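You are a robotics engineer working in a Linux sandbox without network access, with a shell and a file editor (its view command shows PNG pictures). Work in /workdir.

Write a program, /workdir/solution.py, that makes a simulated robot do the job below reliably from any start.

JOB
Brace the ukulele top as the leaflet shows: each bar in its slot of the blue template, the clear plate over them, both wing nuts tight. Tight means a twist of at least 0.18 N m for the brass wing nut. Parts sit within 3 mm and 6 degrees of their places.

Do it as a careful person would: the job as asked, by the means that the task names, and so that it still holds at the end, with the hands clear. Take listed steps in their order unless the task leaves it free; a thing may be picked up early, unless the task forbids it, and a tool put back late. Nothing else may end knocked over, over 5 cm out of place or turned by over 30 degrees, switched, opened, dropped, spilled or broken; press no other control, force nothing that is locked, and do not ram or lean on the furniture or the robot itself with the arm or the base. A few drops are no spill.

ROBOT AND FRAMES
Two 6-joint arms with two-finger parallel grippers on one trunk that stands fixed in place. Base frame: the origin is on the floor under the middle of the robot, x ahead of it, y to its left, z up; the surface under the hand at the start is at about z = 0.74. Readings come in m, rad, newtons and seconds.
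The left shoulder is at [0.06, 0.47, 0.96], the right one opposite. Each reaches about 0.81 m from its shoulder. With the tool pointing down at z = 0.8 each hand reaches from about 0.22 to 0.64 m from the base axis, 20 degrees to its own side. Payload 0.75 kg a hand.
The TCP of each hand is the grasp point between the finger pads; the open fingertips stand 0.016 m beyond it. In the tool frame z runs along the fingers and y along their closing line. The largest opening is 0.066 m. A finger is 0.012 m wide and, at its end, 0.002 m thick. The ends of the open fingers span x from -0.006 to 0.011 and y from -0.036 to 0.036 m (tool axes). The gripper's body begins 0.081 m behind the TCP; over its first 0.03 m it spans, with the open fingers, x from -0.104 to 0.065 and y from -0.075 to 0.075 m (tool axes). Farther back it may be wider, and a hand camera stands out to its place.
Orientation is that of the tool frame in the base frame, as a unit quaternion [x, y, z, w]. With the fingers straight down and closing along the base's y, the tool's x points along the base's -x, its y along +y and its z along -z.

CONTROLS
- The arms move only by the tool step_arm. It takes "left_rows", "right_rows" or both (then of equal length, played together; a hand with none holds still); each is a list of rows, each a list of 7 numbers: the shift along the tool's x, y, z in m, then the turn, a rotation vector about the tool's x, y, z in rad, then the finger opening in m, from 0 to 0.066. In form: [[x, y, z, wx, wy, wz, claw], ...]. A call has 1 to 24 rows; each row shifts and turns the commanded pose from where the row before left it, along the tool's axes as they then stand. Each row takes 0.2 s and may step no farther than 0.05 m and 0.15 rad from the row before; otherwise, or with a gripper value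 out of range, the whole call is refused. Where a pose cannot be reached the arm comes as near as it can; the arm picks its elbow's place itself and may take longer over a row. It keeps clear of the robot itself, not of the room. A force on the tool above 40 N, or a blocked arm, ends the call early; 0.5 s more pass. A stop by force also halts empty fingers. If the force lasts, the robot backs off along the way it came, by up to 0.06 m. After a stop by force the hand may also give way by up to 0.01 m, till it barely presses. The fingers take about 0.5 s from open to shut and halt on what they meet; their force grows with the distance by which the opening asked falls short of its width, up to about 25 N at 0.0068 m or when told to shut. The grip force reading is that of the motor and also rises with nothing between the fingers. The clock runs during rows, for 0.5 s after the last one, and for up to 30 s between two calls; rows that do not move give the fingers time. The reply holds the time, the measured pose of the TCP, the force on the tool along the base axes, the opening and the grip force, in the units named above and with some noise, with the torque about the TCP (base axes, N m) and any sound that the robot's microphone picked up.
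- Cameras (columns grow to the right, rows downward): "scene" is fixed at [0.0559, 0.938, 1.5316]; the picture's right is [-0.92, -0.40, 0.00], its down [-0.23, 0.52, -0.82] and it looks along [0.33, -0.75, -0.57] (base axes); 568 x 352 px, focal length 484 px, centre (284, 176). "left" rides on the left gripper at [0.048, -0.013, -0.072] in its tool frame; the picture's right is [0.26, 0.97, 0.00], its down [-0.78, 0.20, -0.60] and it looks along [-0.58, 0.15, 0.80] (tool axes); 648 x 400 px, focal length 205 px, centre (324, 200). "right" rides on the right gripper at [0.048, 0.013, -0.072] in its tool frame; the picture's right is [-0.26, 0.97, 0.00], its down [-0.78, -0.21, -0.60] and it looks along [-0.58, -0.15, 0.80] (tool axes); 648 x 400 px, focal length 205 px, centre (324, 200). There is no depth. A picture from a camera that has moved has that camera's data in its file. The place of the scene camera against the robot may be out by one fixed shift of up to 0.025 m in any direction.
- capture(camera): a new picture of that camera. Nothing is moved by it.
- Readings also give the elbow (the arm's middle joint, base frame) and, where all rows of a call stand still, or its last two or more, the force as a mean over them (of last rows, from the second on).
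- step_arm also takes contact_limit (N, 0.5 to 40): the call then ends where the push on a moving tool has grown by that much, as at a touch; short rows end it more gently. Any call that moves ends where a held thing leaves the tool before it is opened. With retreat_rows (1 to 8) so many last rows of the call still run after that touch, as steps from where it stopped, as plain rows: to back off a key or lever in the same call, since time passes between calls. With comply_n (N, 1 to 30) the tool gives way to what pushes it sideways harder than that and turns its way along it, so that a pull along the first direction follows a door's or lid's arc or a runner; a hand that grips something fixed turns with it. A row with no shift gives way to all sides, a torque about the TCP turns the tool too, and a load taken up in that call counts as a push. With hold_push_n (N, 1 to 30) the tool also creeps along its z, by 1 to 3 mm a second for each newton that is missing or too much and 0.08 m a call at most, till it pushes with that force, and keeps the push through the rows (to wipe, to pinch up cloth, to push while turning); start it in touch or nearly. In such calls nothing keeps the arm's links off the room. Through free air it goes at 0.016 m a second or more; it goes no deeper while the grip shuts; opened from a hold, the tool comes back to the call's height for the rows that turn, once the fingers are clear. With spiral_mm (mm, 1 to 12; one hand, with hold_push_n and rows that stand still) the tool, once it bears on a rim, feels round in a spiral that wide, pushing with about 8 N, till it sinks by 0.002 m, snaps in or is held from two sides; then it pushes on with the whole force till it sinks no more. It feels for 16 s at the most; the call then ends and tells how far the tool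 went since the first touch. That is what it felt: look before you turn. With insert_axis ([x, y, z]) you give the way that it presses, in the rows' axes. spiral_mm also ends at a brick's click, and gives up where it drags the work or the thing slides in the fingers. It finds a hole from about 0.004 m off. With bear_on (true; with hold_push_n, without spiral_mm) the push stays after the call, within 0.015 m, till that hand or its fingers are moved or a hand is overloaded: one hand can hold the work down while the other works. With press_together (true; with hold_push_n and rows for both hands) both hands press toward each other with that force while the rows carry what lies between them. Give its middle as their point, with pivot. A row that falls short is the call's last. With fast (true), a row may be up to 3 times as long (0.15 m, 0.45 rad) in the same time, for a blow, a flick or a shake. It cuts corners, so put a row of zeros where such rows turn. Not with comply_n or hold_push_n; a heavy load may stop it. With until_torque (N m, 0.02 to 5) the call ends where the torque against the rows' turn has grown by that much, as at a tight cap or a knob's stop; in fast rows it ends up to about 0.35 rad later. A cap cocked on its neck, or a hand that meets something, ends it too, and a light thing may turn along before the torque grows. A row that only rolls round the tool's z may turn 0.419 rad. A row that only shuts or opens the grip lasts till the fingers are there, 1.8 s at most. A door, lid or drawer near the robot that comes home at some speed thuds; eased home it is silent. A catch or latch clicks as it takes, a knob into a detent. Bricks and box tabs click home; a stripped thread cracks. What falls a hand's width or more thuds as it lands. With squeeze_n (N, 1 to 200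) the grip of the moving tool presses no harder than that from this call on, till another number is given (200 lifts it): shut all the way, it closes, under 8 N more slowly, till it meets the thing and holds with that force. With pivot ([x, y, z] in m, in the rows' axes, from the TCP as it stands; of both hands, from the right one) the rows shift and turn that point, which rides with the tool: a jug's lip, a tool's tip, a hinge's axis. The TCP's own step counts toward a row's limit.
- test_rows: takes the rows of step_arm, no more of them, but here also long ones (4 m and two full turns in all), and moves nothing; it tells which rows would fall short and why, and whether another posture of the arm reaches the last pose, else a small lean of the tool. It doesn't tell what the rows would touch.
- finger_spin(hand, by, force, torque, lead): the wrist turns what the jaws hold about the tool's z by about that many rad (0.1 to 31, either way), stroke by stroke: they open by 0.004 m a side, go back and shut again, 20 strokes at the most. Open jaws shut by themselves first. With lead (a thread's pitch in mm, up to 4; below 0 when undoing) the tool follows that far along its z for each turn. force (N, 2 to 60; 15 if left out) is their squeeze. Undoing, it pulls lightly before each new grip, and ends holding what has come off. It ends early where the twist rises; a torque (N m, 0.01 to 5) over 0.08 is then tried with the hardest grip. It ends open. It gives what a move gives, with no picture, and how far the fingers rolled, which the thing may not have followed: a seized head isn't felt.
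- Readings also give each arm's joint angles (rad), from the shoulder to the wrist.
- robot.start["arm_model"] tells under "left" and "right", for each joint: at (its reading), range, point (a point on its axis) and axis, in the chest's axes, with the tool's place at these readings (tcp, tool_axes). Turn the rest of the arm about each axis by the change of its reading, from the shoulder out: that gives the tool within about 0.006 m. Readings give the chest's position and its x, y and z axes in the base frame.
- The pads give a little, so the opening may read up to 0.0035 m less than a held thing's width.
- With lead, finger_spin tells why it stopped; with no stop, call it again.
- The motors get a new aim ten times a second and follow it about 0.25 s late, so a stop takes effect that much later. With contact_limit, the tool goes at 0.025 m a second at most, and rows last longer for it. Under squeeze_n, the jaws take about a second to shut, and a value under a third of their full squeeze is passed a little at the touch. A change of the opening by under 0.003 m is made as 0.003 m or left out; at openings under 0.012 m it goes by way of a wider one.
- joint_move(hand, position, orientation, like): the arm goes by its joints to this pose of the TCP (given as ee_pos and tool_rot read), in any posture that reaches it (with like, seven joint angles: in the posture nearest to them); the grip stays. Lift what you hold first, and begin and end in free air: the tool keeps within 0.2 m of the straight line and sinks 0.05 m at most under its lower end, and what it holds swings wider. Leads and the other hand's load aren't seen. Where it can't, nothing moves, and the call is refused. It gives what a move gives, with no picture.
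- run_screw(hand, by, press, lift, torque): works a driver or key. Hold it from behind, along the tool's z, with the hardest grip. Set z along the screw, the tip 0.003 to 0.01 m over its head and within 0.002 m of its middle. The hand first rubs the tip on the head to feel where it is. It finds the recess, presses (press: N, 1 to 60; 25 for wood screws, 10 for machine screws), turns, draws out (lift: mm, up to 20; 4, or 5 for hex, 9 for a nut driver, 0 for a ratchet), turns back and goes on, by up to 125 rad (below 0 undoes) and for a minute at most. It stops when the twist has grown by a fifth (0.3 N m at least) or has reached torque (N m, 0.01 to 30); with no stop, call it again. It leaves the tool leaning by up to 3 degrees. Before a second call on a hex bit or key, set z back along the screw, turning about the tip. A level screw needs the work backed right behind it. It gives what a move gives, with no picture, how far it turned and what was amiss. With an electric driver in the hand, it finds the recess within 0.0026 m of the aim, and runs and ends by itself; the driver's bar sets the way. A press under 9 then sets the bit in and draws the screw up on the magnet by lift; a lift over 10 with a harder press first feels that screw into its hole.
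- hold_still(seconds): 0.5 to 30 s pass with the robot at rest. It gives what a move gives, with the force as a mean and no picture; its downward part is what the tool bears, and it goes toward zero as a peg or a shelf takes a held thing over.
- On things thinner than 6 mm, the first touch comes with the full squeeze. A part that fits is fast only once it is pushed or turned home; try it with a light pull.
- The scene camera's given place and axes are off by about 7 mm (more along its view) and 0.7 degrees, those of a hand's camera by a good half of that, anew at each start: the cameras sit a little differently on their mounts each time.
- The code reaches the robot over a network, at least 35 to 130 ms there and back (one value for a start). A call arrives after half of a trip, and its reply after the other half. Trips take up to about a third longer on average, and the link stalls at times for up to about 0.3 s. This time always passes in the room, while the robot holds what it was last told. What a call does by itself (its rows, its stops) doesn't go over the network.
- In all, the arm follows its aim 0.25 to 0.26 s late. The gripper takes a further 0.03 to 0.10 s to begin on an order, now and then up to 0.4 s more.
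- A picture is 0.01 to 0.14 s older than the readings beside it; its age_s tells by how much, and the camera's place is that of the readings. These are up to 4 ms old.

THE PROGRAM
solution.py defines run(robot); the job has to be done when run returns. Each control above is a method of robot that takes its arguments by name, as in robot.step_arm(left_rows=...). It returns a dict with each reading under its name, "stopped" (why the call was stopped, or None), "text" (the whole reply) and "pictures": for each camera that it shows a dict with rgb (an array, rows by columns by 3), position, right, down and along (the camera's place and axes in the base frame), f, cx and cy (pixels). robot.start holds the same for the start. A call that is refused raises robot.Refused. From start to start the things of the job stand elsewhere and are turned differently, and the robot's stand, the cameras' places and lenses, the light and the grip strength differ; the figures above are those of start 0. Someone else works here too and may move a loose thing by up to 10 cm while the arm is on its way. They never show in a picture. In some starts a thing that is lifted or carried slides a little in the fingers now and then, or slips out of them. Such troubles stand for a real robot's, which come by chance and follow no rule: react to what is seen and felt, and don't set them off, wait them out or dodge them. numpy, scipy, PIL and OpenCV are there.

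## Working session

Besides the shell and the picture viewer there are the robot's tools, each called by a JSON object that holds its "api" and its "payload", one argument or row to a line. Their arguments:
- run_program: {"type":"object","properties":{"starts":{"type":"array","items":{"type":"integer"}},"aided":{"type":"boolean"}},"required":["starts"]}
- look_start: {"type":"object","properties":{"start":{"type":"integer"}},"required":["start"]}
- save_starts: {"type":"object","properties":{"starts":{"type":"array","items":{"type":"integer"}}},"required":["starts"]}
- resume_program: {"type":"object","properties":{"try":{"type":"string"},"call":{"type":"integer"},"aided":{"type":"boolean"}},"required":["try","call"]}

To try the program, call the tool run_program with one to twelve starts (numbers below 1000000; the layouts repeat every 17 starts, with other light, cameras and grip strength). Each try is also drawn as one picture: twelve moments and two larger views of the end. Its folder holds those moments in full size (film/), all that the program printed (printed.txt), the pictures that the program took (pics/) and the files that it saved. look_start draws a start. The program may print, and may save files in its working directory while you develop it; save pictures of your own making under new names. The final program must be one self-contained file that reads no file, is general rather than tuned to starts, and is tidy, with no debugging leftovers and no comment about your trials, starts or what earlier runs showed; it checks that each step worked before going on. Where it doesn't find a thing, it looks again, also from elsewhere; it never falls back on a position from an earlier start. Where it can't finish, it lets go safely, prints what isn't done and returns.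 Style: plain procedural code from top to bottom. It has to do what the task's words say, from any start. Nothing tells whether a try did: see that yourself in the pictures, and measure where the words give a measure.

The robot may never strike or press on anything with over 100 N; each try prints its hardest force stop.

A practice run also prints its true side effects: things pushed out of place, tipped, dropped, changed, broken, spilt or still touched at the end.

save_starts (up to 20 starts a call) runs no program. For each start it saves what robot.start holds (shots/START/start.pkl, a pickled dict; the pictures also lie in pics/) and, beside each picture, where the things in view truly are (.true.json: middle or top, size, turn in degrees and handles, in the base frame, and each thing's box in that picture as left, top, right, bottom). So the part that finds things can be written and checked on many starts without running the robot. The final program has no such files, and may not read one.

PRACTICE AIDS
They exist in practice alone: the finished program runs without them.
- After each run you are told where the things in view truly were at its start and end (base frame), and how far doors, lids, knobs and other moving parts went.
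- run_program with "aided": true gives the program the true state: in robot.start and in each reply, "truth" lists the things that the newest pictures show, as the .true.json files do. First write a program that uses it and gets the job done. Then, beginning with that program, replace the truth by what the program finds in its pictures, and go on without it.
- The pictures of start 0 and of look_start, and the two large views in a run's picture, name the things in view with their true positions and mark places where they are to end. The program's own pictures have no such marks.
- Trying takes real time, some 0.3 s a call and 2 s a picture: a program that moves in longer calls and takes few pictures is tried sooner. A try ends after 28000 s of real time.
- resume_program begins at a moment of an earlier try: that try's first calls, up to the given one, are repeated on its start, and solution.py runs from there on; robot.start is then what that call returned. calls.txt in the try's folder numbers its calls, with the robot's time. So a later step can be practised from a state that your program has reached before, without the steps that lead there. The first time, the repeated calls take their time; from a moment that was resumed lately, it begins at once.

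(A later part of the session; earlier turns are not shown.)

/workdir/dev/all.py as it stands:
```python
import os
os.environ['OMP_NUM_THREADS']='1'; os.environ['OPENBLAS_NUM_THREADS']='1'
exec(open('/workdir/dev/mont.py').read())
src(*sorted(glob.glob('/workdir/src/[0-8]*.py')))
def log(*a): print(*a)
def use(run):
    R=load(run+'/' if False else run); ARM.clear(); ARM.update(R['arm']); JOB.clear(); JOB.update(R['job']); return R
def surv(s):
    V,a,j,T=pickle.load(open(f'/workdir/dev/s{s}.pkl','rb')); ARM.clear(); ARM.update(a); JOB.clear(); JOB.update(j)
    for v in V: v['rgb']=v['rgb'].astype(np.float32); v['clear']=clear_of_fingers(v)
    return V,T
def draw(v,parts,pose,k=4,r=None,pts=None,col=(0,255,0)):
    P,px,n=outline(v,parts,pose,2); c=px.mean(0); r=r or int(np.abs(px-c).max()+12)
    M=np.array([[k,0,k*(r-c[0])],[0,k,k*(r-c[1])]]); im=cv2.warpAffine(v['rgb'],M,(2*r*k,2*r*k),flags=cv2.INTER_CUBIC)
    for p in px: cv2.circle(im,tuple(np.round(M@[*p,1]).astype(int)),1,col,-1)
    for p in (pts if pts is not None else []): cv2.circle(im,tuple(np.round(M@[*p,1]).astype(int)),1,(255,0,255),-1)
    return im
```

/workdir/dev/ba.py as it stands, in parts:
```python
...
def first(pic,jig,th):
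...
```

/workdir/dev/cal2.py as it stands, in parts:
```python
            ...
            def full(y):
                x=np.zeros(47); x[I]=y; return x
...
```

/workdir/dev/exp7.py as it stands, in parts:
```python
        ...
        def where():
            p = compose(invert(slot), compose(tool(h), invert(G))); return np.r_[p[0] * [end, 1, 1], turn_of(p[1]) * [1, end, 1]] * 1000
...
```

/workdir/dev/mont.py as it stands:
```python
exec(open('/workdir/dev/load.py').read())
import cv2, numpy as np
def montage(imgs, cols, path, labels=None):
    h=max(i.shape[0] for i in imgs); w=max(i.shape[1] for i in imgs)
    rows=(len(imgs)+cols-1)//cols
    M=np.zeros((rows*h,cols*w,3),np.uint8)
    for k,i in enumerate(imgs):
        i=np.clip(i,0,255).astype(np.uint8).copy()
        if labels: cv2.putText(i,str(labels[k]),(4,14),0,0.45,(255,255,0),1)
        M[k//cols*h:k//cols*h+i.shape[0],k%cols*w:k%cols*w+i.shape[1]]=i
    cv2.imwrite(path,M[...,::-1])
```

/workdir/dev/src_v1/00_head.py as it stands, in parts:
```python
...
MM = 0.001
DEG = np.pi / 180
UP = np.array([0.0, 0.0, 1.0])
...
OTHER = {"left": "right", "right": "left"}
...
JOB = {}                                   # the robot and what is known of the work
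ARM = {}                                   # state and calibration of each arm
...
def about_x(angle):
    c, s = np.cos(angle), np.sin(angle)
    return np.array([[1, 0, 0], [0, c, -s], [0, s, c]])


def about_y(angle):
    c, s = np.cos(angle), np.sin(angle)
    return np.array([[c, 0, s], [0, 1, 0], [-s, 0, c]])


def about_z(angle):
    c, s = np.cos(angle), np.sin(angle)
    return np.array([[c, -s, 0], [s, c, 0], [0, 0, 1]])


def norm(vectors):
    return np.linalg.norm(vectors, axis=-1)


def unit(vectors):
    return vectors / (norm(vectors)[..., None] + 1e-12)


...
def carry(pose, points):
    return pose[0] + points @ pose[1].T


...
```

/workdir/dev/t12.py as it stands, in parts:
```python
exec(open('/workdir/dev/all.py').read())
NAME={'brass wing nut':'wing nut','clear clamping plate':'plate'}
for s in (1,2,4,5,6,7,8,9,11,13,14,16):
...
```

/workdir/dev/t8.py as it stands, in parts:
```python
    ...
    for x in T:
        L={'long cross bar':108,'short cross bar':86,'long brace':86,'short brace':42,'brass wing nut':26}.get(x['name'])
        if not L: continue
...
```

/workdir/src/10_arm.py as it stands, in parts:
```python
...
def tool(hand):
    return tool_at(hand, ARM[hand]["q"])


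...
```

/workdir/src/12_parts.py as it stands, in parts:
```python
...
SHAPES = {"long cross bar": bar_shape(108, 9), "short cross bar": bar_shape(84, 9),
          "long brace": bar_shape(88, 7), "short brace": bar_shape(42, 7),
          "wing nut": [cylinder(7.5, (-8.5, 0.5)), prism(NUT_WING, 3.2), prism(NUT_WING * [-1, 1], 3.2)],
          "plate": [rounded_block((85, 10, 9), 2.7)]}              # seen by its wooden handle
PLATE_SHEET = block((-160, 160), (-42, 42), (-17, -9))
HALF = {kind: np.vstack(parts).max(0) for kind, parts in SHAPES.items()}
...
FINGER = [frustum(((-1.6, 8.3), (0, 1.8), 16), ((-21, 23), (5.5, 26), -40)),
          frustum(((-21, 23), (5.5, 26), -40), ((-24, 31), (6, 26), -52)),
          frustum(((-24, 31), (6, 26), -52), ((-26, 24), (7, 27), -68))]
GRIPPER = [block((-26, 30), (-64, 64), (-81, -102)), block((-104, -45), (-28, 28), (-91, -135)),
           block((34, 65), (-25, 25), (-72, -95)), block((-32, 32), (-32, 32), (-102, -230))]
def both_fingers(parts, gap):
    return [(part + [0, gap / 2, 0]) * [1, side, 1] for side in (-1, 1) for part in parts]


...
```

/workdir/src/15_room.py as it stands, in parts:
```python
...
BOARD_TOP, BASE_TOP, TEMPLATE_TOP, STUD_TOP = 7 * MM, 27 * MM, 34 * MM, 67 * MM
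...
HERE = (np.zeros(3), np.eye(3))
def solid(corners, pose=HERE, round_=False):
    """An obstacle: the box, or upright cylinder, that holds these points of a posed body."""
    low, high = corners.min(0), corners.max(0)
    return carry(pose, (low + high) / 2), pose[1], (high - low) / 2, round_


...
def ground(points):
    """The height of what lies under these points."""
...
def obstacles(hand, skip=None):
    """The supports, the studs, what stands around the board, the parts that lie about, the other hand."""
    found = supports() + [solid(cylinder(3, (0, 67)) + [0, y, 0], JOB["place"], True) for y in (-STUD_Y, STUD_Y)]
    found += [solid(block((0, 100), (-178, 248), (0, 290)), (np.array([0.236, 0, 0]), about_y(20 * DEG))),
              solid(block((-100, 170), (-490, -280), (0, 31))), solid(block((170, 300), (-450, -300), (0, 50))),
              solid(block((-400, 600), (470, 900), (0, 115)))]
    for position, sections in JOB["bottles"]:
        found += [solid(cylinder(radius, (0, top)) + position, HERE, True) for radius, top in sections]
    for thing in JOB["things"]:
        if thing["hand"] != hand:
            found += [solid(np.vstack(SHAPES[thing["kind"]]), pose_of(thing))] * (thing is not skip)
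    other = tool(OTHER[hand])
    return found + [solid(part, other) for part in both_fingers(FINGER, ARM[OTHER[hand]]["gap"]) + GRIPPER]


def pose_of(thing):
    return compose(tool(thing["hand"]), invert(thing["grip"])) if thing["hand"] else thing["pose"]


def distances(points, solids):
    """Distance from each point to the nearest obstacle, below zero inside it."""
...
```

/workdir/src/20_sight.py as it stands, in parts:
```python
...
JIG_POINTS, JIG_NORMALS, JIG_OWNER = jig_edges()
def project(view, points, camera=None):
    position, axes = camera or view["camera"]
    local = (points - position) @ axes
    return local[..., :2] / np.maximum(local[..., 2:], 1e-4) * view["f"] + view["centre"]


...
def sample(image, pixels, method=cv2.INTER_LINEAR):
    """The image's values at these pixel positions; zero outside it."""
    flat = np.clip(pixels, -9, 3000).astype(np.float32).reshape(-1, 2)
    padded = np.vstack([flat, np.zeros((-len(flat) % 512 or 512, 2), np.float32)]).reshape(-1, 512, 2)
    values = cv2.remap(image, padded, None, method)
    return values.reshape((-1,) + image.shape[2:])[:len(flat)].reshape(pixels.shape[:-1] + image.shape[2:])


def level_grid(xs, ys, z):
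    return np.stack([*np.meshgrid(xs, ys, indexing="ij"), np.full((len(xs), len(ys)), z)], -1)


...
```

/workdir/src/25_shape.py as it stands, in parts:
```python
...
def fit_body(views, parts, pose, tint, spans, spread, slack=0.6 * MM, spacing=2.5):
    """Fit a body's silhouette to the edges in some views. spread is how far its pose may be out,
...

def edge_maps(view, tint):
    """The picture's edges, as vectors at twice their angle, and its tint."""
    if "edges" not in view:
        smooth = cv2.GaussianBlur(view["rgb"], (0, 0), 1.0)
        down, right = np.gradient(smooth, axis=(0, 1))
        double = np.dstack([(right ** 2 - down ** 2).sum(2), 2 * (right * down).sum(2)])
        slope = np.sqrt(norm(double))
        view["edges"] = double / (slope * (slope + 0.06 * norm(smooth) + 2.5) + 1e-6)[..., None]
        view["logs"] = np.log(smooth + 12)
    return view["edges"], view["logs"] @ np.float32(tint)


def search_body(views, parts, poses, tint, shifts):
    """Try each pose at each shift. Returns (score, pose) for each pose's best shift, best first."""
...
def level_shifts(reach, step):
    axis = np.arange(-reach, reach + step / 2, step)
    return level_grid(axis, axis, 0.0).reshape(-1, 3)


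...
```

```bash
cd /workdir && cat > src/27_find.py <<'E'
# ---------------------------------------------------------------- finding the parts

CELL = 1.5 * MM
BENCH = ((-0.145, 0.31), (-0.29, 0.39))     # where parts may lie
PARTS = ["plate", "long cross bar", "short cross bar"] + ["long brace"] * 3 + ["short brace"] * 2 + ["wing nut"] * 2


def tint_of(kind, point=None):
    """Weights on log colour under which a part's surroundings read higher than the part."""
    if kind == "wing nut":
        return np.array([-0.7, -0.3, 1])
    on_base = point is not None and "brace" in kind and abs(ground(point) - BASE_TOP) < MM
    return np.array([-1.5, 1, 0.5]) * (-1 if on_base else 1)


def standout(views, grid):
    """How far each point of a grid differs in warmth from its surroundings, in all views at once."""
    total, least, weight = np.zeros(grid.shape[:2]), np.ones(grid.shape[:2]), np.full(grid.shape[:2], 1e-3)
    on_base = abs(ground(grid) - BASE_TOP) < MM
    for view in views:
        pixels, ray = project(view, grid), view["camera"][0] - grid
        length = norm(ray)
        valid = (sample(view["clear"], pixels) > 0.99) & (ray[..., 2] > 0.45 * length) & (length < 0.36)
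        if valid.any():
            shade = sample(edge_maps(view, (-1, 0.2, 0.8))[1], pixels)
            shade = np.clip(np.where(valid, shade, np.median(shade[valid])) * 100 + 160, 0, 255).astype(np.uint8)
            warmer = cv2.medianBlur(shade, 23) - shade.astype(float)
            warmer = np.clip((np.where(on_base, abs(warmer), warmer) - 2) / 12, 0, 1)
            share = valid * (0.2 * ray[..., 2] / length ** 2) ** 2
            total, weight, least = total + share * warmer, weight + share, np.where(valid, np.minimum(least, warmer), least)
    image = total / weight * (0.6 + 0.4 * np.sqrt(least))
    rims = np.maximum(np.percentile(image, 45, axis=0)[None], np.percentile(image, 55, axis=1)[:, None])
    return ndimage.grey_closing(np.maximum(image - 1.2 * rims, 0), 4).astype(np.float32)


def patches(image, grid, kind):
    """Oblong patches of a part's size that stand out in an image: (spot, heading), strongest first."""
    length, width = (26 * MM, 12 * MM) if kind == "wing nut" else (2 * HALF[kind][0], max(2 * HALF[kind][1], 9 * MM))
    cells = int(length / 2 / CELL) + 11
    axis = np.arange(-cells, cells + 1) * CELL
    offsets, responses = level_grid(axis, axis, 0.0), []
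    headings = np.arange(0, 180, 6 if length > 0.06 else 12) * DEG
    for heading in headings:
        along, across, _ = np.moveaxis(offsets @ about_z(heading), -1, 0)
        zones = [(abs(along) < length / 2) & (abs(across) < width / 2),
                 (abs(along) < length / 2) & (abs(abs(across) - width / 2 - 7 * MM) < 3 * MM),
                 (abs(abs(along) - length / 2 - 8 * MM) < 5 * MM) & (abs(across) < width / 2)]
        kernel = sum(weight * zone / zone.sum() for weight, zone in zip((1, -0.7, -0.7), zones))
        responses.append(cv2.filter2D(image, -1, kernel.astype(np.float32), borderType=cv2.BORDER_CONSTANT))
    best, which = np.max(responses, 0), np.argmax(responses, 0)
    peaks = np.argwhere((best == ndimage.maximum_filter(best, 13)) & (best > 0.1))
    return [(grid[i, j], headings[which[i, j]]) for i, j in sorted(peaks, key=lambda peak: -best[tuple(peak)])]


def resting(kind, spot, heading, roll=0.0):
    """The pose of a part that lies at this spot, propped up by any step under it."""
    along = np.linspace(-1, 1, 12) * HALF[kind][0]
    floor = ground(spot + along[:, None] * about_z(heading)[:, 0])
    slopes = (floor[6:, None] - floor[:6]) / (along[6:, None] - along[:6])
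    heights = floor[:6] - slopes * along[:6]
    best = np.argmax(heights)
    depth = -(np.vstack(SHAPES[kind] + [PLATE_SHEET] * (kind == "plate")) @ about_x(roll)[2]).min()
    return (np.r_[spot[:2], heights.flat[best] + depth],
            about_z(heading) @ about_y(-np.arctan(slopes.flat[best])) @ about_x(roll))


def guesses(kind, spot, heading):
    """The ways in which a part may lie about this spot and heading."""
    if kind == "wing nut":
        return [resting(kind, spot, swing * DEG, roll * DEG) for swing in range(0, 180, 20) for roll in (0, 90, -90, 125, -125)]
    swings = np.arange(-2, 3) * 2.5 * MM / HALF[kind][0]
    rolls = [0] if kind == "plate" else range(0, 360, 45)
    return [resting(kind, spot, heading + swing, roll * DEG) for swing in swings for roll in rolls]


def best_views(views, point, count):
    """The nearest views of a point, from directions that differ."""
    views = [view for view in views if sample(view["clear"], project(view, point + level_shifts(0.01, 0.01))).mean() > 0.7]
    rays, chosen = [view["camera"][0] - point for view in views], []
    while len(chosen) < min(count, len(views)):
        costs = [norm(ray) * (1 + sum(max(0.0, 0.5 - norm(unit(ray) - unit(rays[j]))) for j in chosen)) for ray in rays]
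        chosen.append(min(set(range(len(views))) - set(chosen), key=costs.__getitem__))
    return [views[i] for i in chosen]


def spread_of(pose, shifts, turns):
    """The covariance of a pose that may be out by these mm along, and degrees about, its own axes."""
    axes = np.kron(np.eye(2), pose[1])
    return axes * np.r_[np.array(shifts) * MM, np.array(turns) * DEG] ** 2 @ axes.T


def wrong_wood(views, kind, pose):
    """True if a bar's colour belies its kind: the cross bars are red, the braces pale."""
    points = carry(pose, np.outer(np.linspace(-0.8, 0.8, 15) * HALF[kind][0], [1, 0, 0]))
    colours = np.vstack([sample(view["rgb"], project(view, points))[sample(view["clear"], project(view, points)) > 0.99] for view in views])
    redness = np.median(np.log((colours[:, 0] + 12) / (colours[:, 1] + 12))) if len(colours) else 0.32
    return redness < 0.28 if "cross" in kind else "brace" in kind and redness > 0.36


def examine(views, kind, poses, reach=6 * MM):
    """The pose near one of those given at which a part best fits the views, and its share."""
    shifts = (level_shifts(reach, 1.5 * MM)[:, None] + np.outer([-3 * MM, 0, 3 * MM], UP)).reshape(-1, 3)
    tint, turns = tint_of(kind, poses[0][0]), {"wing nut": (12, 12, 12), "plate": (0.5, 2, 3)}.get(kind, (12, 5, 5))
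    fits = [fit_body(views, SHAPES[kind], pose, tint, (4, 3, 2, 2), spread_of(pose, (4, 4, 4), turns))
            for _, pose in search_body(views, SHAPES[kind], poses, tint, shifts)[:4]]
    pose, share, _ = max(fits, key=lambda fit: fit[1] + 0.05 * (fit[0][1][2, 2] > 0.9))
    return pose, share - 0.3 * wrong_wood(views, kind, pose)


def missing():
    known = [thing["kind"] for thing in JOB["things"]]
    return [kind for kind in dict.fromkeys(PARTS) if known.count(kind) < PARTS.count(kind)]


def overlaps(kind, pose):
    """True if a part at this pose would lie within something else, or where none was felt."""
    spine = carry(pose, np.outer(np.linspace(-0.7, 0.7, 9) * HALF[kind][0], [1, 0, 0]))
    return (np.mean(distances(spine, obstacles(None)) < 1.5 * MM) > 0.3
            or any(norm(pose[0] - spot) < 8 * MM for spot in JOB["barren"]))


def search_bench(views, least):
    """Add the missing parts that fit the views by at least this share to the known things."""
    grid = level_grid(np.arange(*BENCH[0], CELL), np.arange(*BENCH[1], CELL), 0.0)
    grid[..., 2] = ground(grid) + 6 * MM
    image = standout(views, grid)
    for edge in carry(JOB["place"], JIG_POINTS):
        cv2.circle(image, tuple(int(cell) for cell in (edge - grid[0, 0])[1::-1] / CELL), 3, 0, -1)
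    for kind in missing():
        free = distances(grid.reshape(-1, 3), obstacles(None)).reshape(image.shape) > 2 * MM
        found = []
        for spot, heading in patches(image * free, grid, kind)[:5 if kind == "plate" else 14]:
            near = best_views(views, spot, 3)
            if len(near) > 1:
                found.append(examine(near, kind, guesses(kind, spot, heading), 12 * MM if kind == "plate" else 6 * MM))
        for pose, share in sorted(found, key=lambda fit: -fit[1]):
            log("candidate", kind, show(pose), share, overlaps(kind, pose))
            if share > least and kind in missing() and not overlaps(kind, pose):
                JOB["things"].append({"kind": kind, "pose": pose, "share": share, "hand": None, "grip": None, "done": False, "tries": 0})
E
python3 - <<'E'
import re
p='/workdir/src/15_room.py'; s=open(p).read()
s=s.replace('''    for thing in JOB["things"]:
        if thing["hand"] != hand:
            found += [solid(np.vstack(SHAPES[thing["kind"]]), pose_of(thing))] * (thing is not skip)
    other = tool(OTHER[hand])
    return found + [solid(part, other) for part in both_fingers(FINGER, ARM[OTHER[hand]]["gap"]) + GRIPPER]
''','''    found += [solid(np.vstack(SHAPES[thing["kind"]]), pose_of(thing)) for thing in JOB["things"]
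              if thing is not skip and (not thing["hand"] or thing["hand"] == OTHER.get(hand))]
    return found + (hand_solids(tool(OTHER[hand]), ARM[OTHER[hand]]["gap"]) if hand else [])


def hand_solids(pose, gap):
    return [solid(part, pose) for part in both_fingers(FINGER, gap) + GRIPPER]
''')
open(p,'w').write(s)
E
cat > dev/t13.py <<'E'
exec(open('/workdir/dev/all.py').read())
NAME={'brass wing nut':'wing nut','clear clamping plate':'plate'}
def tilt(p): return np.degrees(np.arccos(np.clip(p[1][2,2],-1,1)))
def show(p): return p
C=[]
def log(*a): C.append(a)
for s in map(int,sys.argv[1:]):
    V,T=surv(s); JOB['things']=[]; JOB['place']=HERE; JOB['barren']=[]; C.clear(); t=time.time()
    search_bench(V,0.45); out=[]
    for th in JOB['things']:
        c=[x for x in T if NAME.get(x['name'],x['name'])==th['kind']]
        x=min(c,key=lambda x:norm(x['p']-th['pose'][0])); d=norm(x['p']+(th['kind']=='plate')*0.004*UP-th['pose'][0])*1000
        bad=d>5 or abs(tilt(th['pose'])-x['tilt'])>15
        out.append(f"{th['share']:.2f}"+(f"[{th['kind']} d{d:.0f} T{tilt(th['pose']):.0f}/{x['tilt']} at {np.round(th['pose'][0]*1000)}]" if bad else ''))
    fp={}
    for _,k,p,sh,ov in C:
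        if not ov and min(norm(x['p']-p[0]) for x in T if NAME.get(x['name'],x['name'])==k)>0.012 and sh>fp.get(k,(0,))[0]: fp[k]=(round(float(sh),2),np.round(p[0][:2]*1000).astype(int).tolist())
    print(s,f"{time.time()-t:.0f}s",*out,missing(),'\n     FP',list(fp.values()),flush=True)
E
(python3 dev/t13.py 1 2 4 5 6 7 > /tmp/a.txt 2>&1 &  python3 dev/t13.py 8 9 11 13 14 16 > /tmp/b.txt 2>&1; wait); cat /tmp/a.txt /tmp/b.txt
```

```text
1 64s 0.93 0.88 0.93 0.92 0.82 0.78 0.93 0.83 0.81 0.47 [] 
     FP [(0.68, [209, 211]), (0.66, [161, 249]), (0.47, [5, 215]), (0.63, [230, -54]), (0.79, [233, 117]), (0.4, [226, 122])]
2 54s 0.90 0.94 0.95 0.77 0.75 0.88 0.70 0.89 0.59 ['plate'] 
     FP [(0.42, [52, 283]), (0.76, [166, 206]), (0.4, [92, 275]), (0.46, [-84, 273]), (0.54, [-146, -273]), (0.48, [40, 375])]
4 57s 0.46[plate d211 T2/0 at [206. 209.  26.]] 0.88 0.88 0.87 0.77 0.94 0.83 0.84 0.84 ['long cross bar'] 
     FP [(0.46, [206, 209]), (0.35, [261, 327]), (0.33, [-19, 220]), (0.75, [-20, 217]), (0.57, [168, -61]), (0.45, [-29, 367])]
5 63s 0.83 0.80 0.87 0.84 0.82 0.76 0.75 0.95 0.79 ['plate'] 
     FP [(0.38, [205, 211]), (0.64, [23, 245]), (0.51, [131, 237]), (0.53, [-86, -112]), (0.62, [-64, 298]), (0.49, [180, -75])]
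6 63s 0.79 0.92 0.88 0.83 0.71[long brace d7 T109/125 at [142. 303.  14.]] 0.95 0.86 0.93 0.83 ['plate'] 
     FP [(0.4, [208, 204]), (0.61, [159, 226]), (0.51, [143, 303]), (0.63, [54, 300]), (0.63, [-140, -264]), (0.51, [177, 78])]
7 54s 0.89 0.81 0.94 0.84 0.65[long brace d283 T167/0 at [169. -40.  17.]] 0.88 0.69[short brace d103 T179/0 at [-126.  231.    7.]] 0.84 0.76 ['plate'] 
     FP [(0.36, [208, 206]), (0.56, [8, 234]), (0.54, [117, 237]), (0.65, [169, -40]), (0.69, [-126, 231]), (0.44, [231, -101])]
8 65s 0.46[plate d287 T3/0 at [ -91. -107.   52.]] 0.85 0.92 0.95 0.90 0.83 0.83 0.81[short brace d430 T58/0 at [ 232. -108.    8.]] 0.88 ['wing nut'] 
     FP [(0.46, [-91, -107]), (0.61, [161, 226]), (0.56, [-144, -236]), (0.71, [230, -130]), (0.81, [232, -108]), (0.39, [-65, 296])]
9 54s 0.85 0.88 0.93 0.85 0.84 0.78 0.72 0.89 0.67 ['plate'] 
     FP [(0.35, [210, 211]), (0.63, [164, 248]), (0.48, [73, 240]), (0.61, [172, -36]), (0.57, [-87, -129]), (0.46, [174, -73])]
11 54s 0.85 0.91 0.95 0.91 0.90 0.90 0.84 0.90 0.78 ['plate'] 
     FP [(0.35, [-92, -69]), (0.59, [162, 249]), (0.54, [117, 240]), (0.55, [-86, -115]), (0.68, [-85, -129]), (0.5, [233, -29])]
13 57s 0.72 0.89 0.95 0.94 0.59[long brace d375 T114/0 at [ 235. -106.    6.]] 0.85 0.70 0.86 0.75 ['plate'] 
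     FP [(0.32, [213, 206]), (0.53, [95, 237]), (0.34, [56, 223]), (0.59, [235, -106]), (0.61, [254, 331]), (0.41, [254, 331])]
14 65s 0.81 0.88 0.96 0.91 0.69 0.82 0.64 0.84 0.66 ['plate'] 
     FP [(0.42, [-91, -158]), (0.65, [160, 250]), (0.4, [-59, 384]), (0.67, [-44, -240]), (0.56, [169, 58]), (0.4, [-147, -268])]
16 56s 0.90 0.93 0.94 0.92 0.87 0.83 0.78 0.78 0.65 ['plate'] 
     FP [(0.35, [208, 207]), (0.58, [161, 226]), (0.39, [92, 260]), (0.52, [-89, -112]), (0.62, [-84, -127]), (0.46, [36, 370])]
```

```bash
cd /workdir && python3 - <<'E'
p='/workdir/src/27_find.py'; s=open(p).read()
a=s.index('def wrong_wood'); b=s.index('def missing')
s=s[:a]+'''def colour_at(view, points):
    """The middle log colour at these points, if they are in sight."""
    pixels = project(view, points)
    seen = sample(view["clear"], pixels) > 0.99
    return np.median(np.log(sample(view["rgb"], pixels[seen]) + 12), 0) if seen.any() else np.full(3, np.nan)


def looks_wrong(views, kind, pose):
    """True if the colour belies the kind, or if it runs on past an end, as along a rim."""
    line = np.outer(np.linspace(0.1, 0.8, 6), HALF[kind] * [1, 0, 0])
    inner, steps = [], []
    for end in (1, -1):
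        near = np.array([colour_at(view, carry(pose, end * line * (0.4 if kind == "wing nut" else 1))) for view in views])
        past = np.array([colour_at(view, carry(pose, end * (line / 5 + [HALF[kind][0] + 6 * MM, 0, 0]))) for view in views])
        change = norm(near - past)
        inner += [colour for colour in near if np.isfinite(colour[0])]
        steps.append(np.median(change[np.isfinite(change)]) if np.isfinite(change).any() else 1.0)
    red, green, blue = np.median(inner, 0) if inner else np.zeros(3)
    JOB["dbg"] = (red - green, green - blue, min(steps))
    suits = green - blue > 0.4 if kind == "wing nut" else red - green > 0.28 if "cross" in kind else red - green < 0.36
    return not suits or min(steps) < 0.12


def examine(views, kind, poses, reach=6 * MM):
    """The pose near one of those given at which a part best fits the views, and its share."""
    shifts = (level_shifts(reach, 1.5 * MM)[:, None] + np.outer([-3 * MM, 0, 3 * MM], UP)).reshape(-1, 3)
    tint, turns = tint_of(kind, poses[0][0]), {"wing nut": (12, 12, 12), "plate": (0.5, 2, 3)}.get(kind, (12, 5, 5))
    fits = [fit_body(views, SHAPES[kind], pose, tint, (4, 3, 2, 2), spread_of(pose, (4, 4, 4), turns))
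            for _, pose in search_body(views, SHAPES[kind], poses, tint, shifts)[:4]]
    pose, share, _ = max(fits, key=lambda fit: fit[1] + 0.05 * (fit[0][1][2, 2] > 0.9))
    return pose, share - 0.3 * looks_wrong(views, kind, pose)


'''+s[b:]
a=s.index('def search_bench')
s=s[:a]+'''def search_bench(views, least):
    """Add the missing parts that fit the views by at least this share to the known things."""
    for kind in missing():
        cell, rise = (3 * MM, 20 * MM) if kind == "plate" else (1.5 * MM, 6 * MM)
        grid = level_grid(np.arange(*BENCH[0], cell), np.arange(*BENCH[1], cell), 0.0)
        grid[..., 2] = ground(grid) + rise
        image = standout(views, grid, tint_of(kind))
        image *= distances(grid.reshape(-1, 3), obstacles(None)).reshape(image.shape) > 2 * MM
        for edge in carry(JOB["place"], JIG_POINTS):
            cv2.circle(image, [int(index) for index in (edge - grid[0, 0])[1::-1] / cell], 3, 0, -1)
        found = []
        for spot, heading in patches(image, grid, kind)[:20]:
            near = best_views(views, spot, 3)
            if len(near) > 1 and not overlaps(kind, resting(kind, spot, heading)):
                found.append(examine(near, kind, guesses(kind, spot, heading), 4 * cell))
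                log("candidate", kind, show(found[-1][0]), found[-1][1], JOB["dbg"])
                if found[-1][1] > 0.8:
                    enter(kind, *found.pop())
            if kind not in missing():
                break
        for pose, share in sorted(found, key=lambda fit: -fit[1]):
            if share > least:
                enter(kind, pose, share)


def enter(kind, pose, share):
    if kind in missing() and not overlaps(kind, pose):
        JOB["things"].append({"kind": kind, "pose": pose, "share": share, "hand": None, "grip": None, "done": False, "tries": 0})
'''
s=s.replace('def standout(views, grid):','def standout(views, grid, tint):').replace('edge_maps(view, (-1, 0.2, 0.8))','edge_maps(view, tint)')
s=s.replace('''    cells = int(length / 2 / CELL) + 11
    axis = np.arange(-cells, cells + 1) * CELL
''','''    cell = grid[1, 0, 0] - grid[0, 0, 0]
    axis = np.arange(-int(length / 2 / cell) - 11, int(length / 2 / cell) + 12) * cell
''').replace('CELL = 1.5 * MM\n','')
open(p,'w').write(s)
p='/workdir/dev/t13.py'; s=open(p).read()
s=s[:s.index('    fp={}')]+'''    fp={}; tp={}
    for _,k,p,sh,dbg in C:
        d=min(norm(x['p']-p[0]) for x in T if NAME.get(x['name'],x['name'])==k)
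        if d>0.02 and sh>fp.get(k,(0,))[0]: fp[k]=(round(float(sh),2),np.round(p[0][:2]*1000).astype(int).tolist(),np.round(dbg,2).tolist())
        if d<0.006 and (k=='wing nut' or dbg[2]<0.3): tp[k,round(float(sh),2)]=np.round(dbg,2).tolist()
    print(s,f"{time.time()-t:.0f}s",len(C),*out,missing(),'\\n     FP',{k:v for k,v in fp.items() if v[0]>0.4},'\\n     TP',tp,flush=True)
'''
open(p,'w').write(s)
E
(python3 dev/t13.py 1 2 4 5 6 7 > /tmp/a.txt 2>&1 &  python3 dev/t13.py 8 9 11 13 14 16 > /tmp/b.txt 2>&1; wait); cat /tmp/a.txt /tmp/b.txt
```

```text
1 44s 62 0.84 0.88 0.93 0.82 0.92 0.78 0.93 0.82 0.81 ['wing nut'] 
     FP {'long brace': (0.69, [225, -31], [0.21, 0.28, 0.14]), 'short brace': (0.65, [235, 149], [0.21, 0.25, 0.13])} 
     TP {('wing nut', 0.81): [0.3499999940395355, 0.9700000286102295, 2.119999885559082], ('wing nut', 0.17): [0.14000000059604645, 0.25999999046325684, 0.38999998569488525]}
2 44s 67 0.85 0.90 0.94 0.95 0.77 0.75 0.88 0.70 0.89 0.59 [] 
     FP {'short cross bar': (0.41, [26, 235], [0.20000000298023224, 0.28999999165534973, 0.9399999976158142]), 'long brace': (0.56, [65, 277], [0.05000000074505806, 0.23000000417232513, 0.23000000417232513]), 'short brace': (0.54, [-146, -273], [0.26, 0.17, 0.38]), 'wing nut': (0.48, [40, 375], [0.23999999463558197, 0.5199999809265137, 0.33000001311302185])} 
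     TP {('wing nut', 0.89): [0.33000001311302185, 0.9700000286102295, 1.659999966621399], ('wing nut', 0.59): [0.07000000029802322, 0.5400000214576721, 1.0700000524520874]}
4 29s 30 0.84 0.91 0.84[short cross bar d2 T8/90 at [252. 290.   5.]] 0.87 0.88 0.78[long brace d93 T0/0 at [-20. 215.  13.]] 0.83 0.81[short brace d133 T3/0 at [113. 243.  14.]] 0.84 0.84 [] 
     FP {'long brace': (0.78, [-20, 215], [0.0, 0.24, 0.99]), 'short brace': (0.81, [113, 243], [0.07000000029802322, 0.30000001192092896, 0.47999998927116394])} 
     TP {('short cross bar', 0.84): [0.5299999713897705, 0.30000001192092896, 0.2199999988079071], ('long brace', 0.77): [0.11999999731779099, 0.3199999928474426, 0.28999999165534973], ('wing nut', 0.84): [0.22, 1.02, 1.4]}
5 43s 65 0.92 0.83 0.79 0.87 0.82 0.84 0.76 0.75 0.95 0.49 [] 
     FP {'short cross bar': (0.51, [131, 237], [0.23000000417232513, 0.3799999952316284, 0.8500000238418579]), 'short brace': (0.62, [-64, 298], [0.35, 0.4, 0.44]), 'wing nut': (0.45, [267, 253], [0.33000001311302185, 0.4699999988079071, 1.3600000143051147])} 
     TP {('wing nut', 0.95): [0.5199999809265137, 1.059999942779541, 2.700000047683716], ('wing nut', 0.49): [0.10000000149011612, 0.3400000035762787, 0.5]}
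6 35s 43 0.85 0.79 0.92 0.83 0.88 0.71[long brace d7 T109/125 at [142. 303.  14.]] 0.95 0.86 0.93 0.83 [] 
     FP {'long cross bar': (0.61, [159, 226], [0.44999998807907104, 0.23999999463558197, 0.4399999976158142]), 'long brace': (0.47, [-99, 192], [0.11, 0.2, 0.31])} 
     TP {('wing nut', 0.93): [0.3499999940395355, 0.9100000262260437, 1.7899999618530273], ('wing nut', 0.83): [0.17000000178813934, 0.7200000286102295, 0.5899999737739563]}
7 55s 80 0.69 0.89 0.81 0.94 0.84 0.67[long brace d392 T47/0 at [ 230. -136.   12.]] 0.88 0.68 0.84 0.76 [] 
     FP {'plate': (0.53, [-145, -222], [0.34, 0.31, 0.43]), 'long brace': (0.67, [230, -136], [0.20000000298023224, 0.2800000011920929, 0.25999999046325684]), 'short brace': (0.55, [-86, -128], [0.03999999910593033, 0.09000000357627869, 0.75])} 
     TP {('long cross bar', 0.89): [0.44, 0.24, 0.27], ('wing nut', 0.84): [0.28999999165534973, 0.8700000047683716, 1.340000033378601], ('wing nut', 0.76): [0.3100000023841858, 1.0199999809265137, 1.7400000095367432]}
8 37s 47 0.85 0.85 0.92 0.90 0.83 0.95 0.83 0.79[short brace d428 T58/0 at [ 231. -106.    9.]] 0.88 0.80 [] 
     FP {'short cross bar': (0.41, [132, 224], [0.14000000059604645, 0.3499999940395355, 0.7599999904632568]), 'short brace': (0.79, [231, -106], [0.28, 0.34, 0.22])} 
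     TP {('wing nut', 0.88): [0.4699999988079071, 0.8899999856948853, 1.7000000476837158], ('wing nut', 0.8): [0.3700000047683716, 0.8500000238418579, 1.2999999523162842]}
9 42s 65 0.92 0.85 0.88 0.85 0.93 0.77 0.78 0.78[short brace d440 T171/0 at [ -80. -240.   11.]] 0.89 0.67 [] 
     FP {'short cross bar': (0.48, [73, 240], [0.23000000417232513, 0.4099999964237213, 1.0099999904632568]), 'long brace': (0.5, [-99, 68], [0.24, 0.4, 0.36]), 'short brace': (0.78, [-80, -240], [0.3, 0.36, 0.13]), 'wing nut': (0.52, [42, 379], [0.30000001192092896, 0.8799999952316284, 0.699999988079071])} 
     TP {('wing nut', 0.89): [0.4399999976158142, 1.1200000047683716, 2.180000066757202], ('wing nut', 0.67): [0.1899999976158142, 0.5899999737739563, 0.25]}
11 30s 40 0.86 0.85 0.91 0.91 0.95 0.90 0.90 0.84 0.90 0.78 [] 
     FP {'short brace': (0.64, [-85, -132], [0.08, 0.15, 0.87])} 
     TP {('wing nut', 0.9): [0.36, 1.02, 1.53], ('wing nut', 0.78): [0.41999998688697815, 0.7200000286102295, 1.649999976158142]}
13 53s 84 0.84 0.72 0.89 0.94 0.95 0.62[long brace d361 T114/0 at [229. -95.  10.]] 0.85 0.70 0.86 0.75 [] 
     FP {'long cross bar': (0.53, [95, 237], [0.46000000834465027, 0.28999999165534973, 0.5]), 'long brace': (0.62, [229, -95], [0.18, 0.33, 0.13]), 'short brace': (0.64, [251, 336], [0.23000000417232513, 0.4000000059604645, 0.3100000023841858])} 
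     TP {('plate', 0.84): [0.03999999910593033, 0.3100000023841858, 0.2199999988079071], ('wing nut', 0.86): [0.3700000047683716, 0.949999988079071, 2.3299999237060547], ('wing nut', 0.75): [0.3199999928474426, 0.5299999713897705, 0.8100000023841858]}
14 39s 64 0.85 0.81 0.88 0.96 0.91 0.69 0.82 0.64 0.84 ['wing nut'] 
     FP {'long brace': (0.72, [179, -241], [0.30000001192092896, 0.38999998569488525, 0.18000000715255737]), 'short brace': (0.56, [-84, -237], [0.20000000298023224, 0.4300000071525574, 0.33000001311302185]), 'wing nut': (0.42, [269, 249], [0.3700000047683716, 0.5699999928474426, 1.350000023841858])} 
     TP {('long cross bar', 0.81): [0.5400000214576721, 0.41999998688697815, 0.25999999046325684], ('wing nut', 0.84): [0.28999999165534973, 0.7300000190734863, 0.3799999952316284], ('wing nut', 0.36): [0.25, 0.36000001430511475, 0.49000000953674316]}
16 47s 65 0.63 0.90 0.93 0.94 0.92 0.87 0.83 0.78 0.78 0.65 [] 
     FP {'plate': (0.44, [-16, -151], [0.24, 0.34, 1.0]), 'short brace': (0.76, [236, -166], [0.20999999344348907, 0.28999999165534973, 0.14000000059604645]), 'wing nut': (0.52, [56, 379], [0.18, 0.72, 0.88])} 
     TP {('plate', 0.63): [0.16, 0.33, 0.09], ('wing nut', 0.78): [0.25999999046325684, 0.7300000190734863, 0.49000000953674316], ('wing nut', 0.65): [0.12, 0.6, 0.63]}
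```

```bash
cd /workdir && cat > dev/t14.py <<'E'
exec(open('/workdir/dev/all.py').read())
ims=[];lab=[]
for s,q in ((1,(-74,-233)),(5,(-70,-198)),(14,(-77,-235)),(2,(-51,-215)),(9,(-32,-229))):
    V,T=surv(s); JOB['things']=[]; JOB['place']=HERE
    x=min(T,key=lambda x:norm(x['p'][:2]*1000-q)); p=resting('wing nut',x['p'],x['yaw']*DEG)
    for v in best_views(V,x['p'],5):
        ims.append(draw(v,SHAPES['wing nut'],p,4,30)); lab.append(f"{s} {v['hand'][0]} {v.get('tag')} {norm(v['camera'][0]-p[0])*1000:.0f}")
montage(ims,5,'/workdir/v/a.png',lab)
E
python3 dev/t14.py
```

```text
(no output)
```

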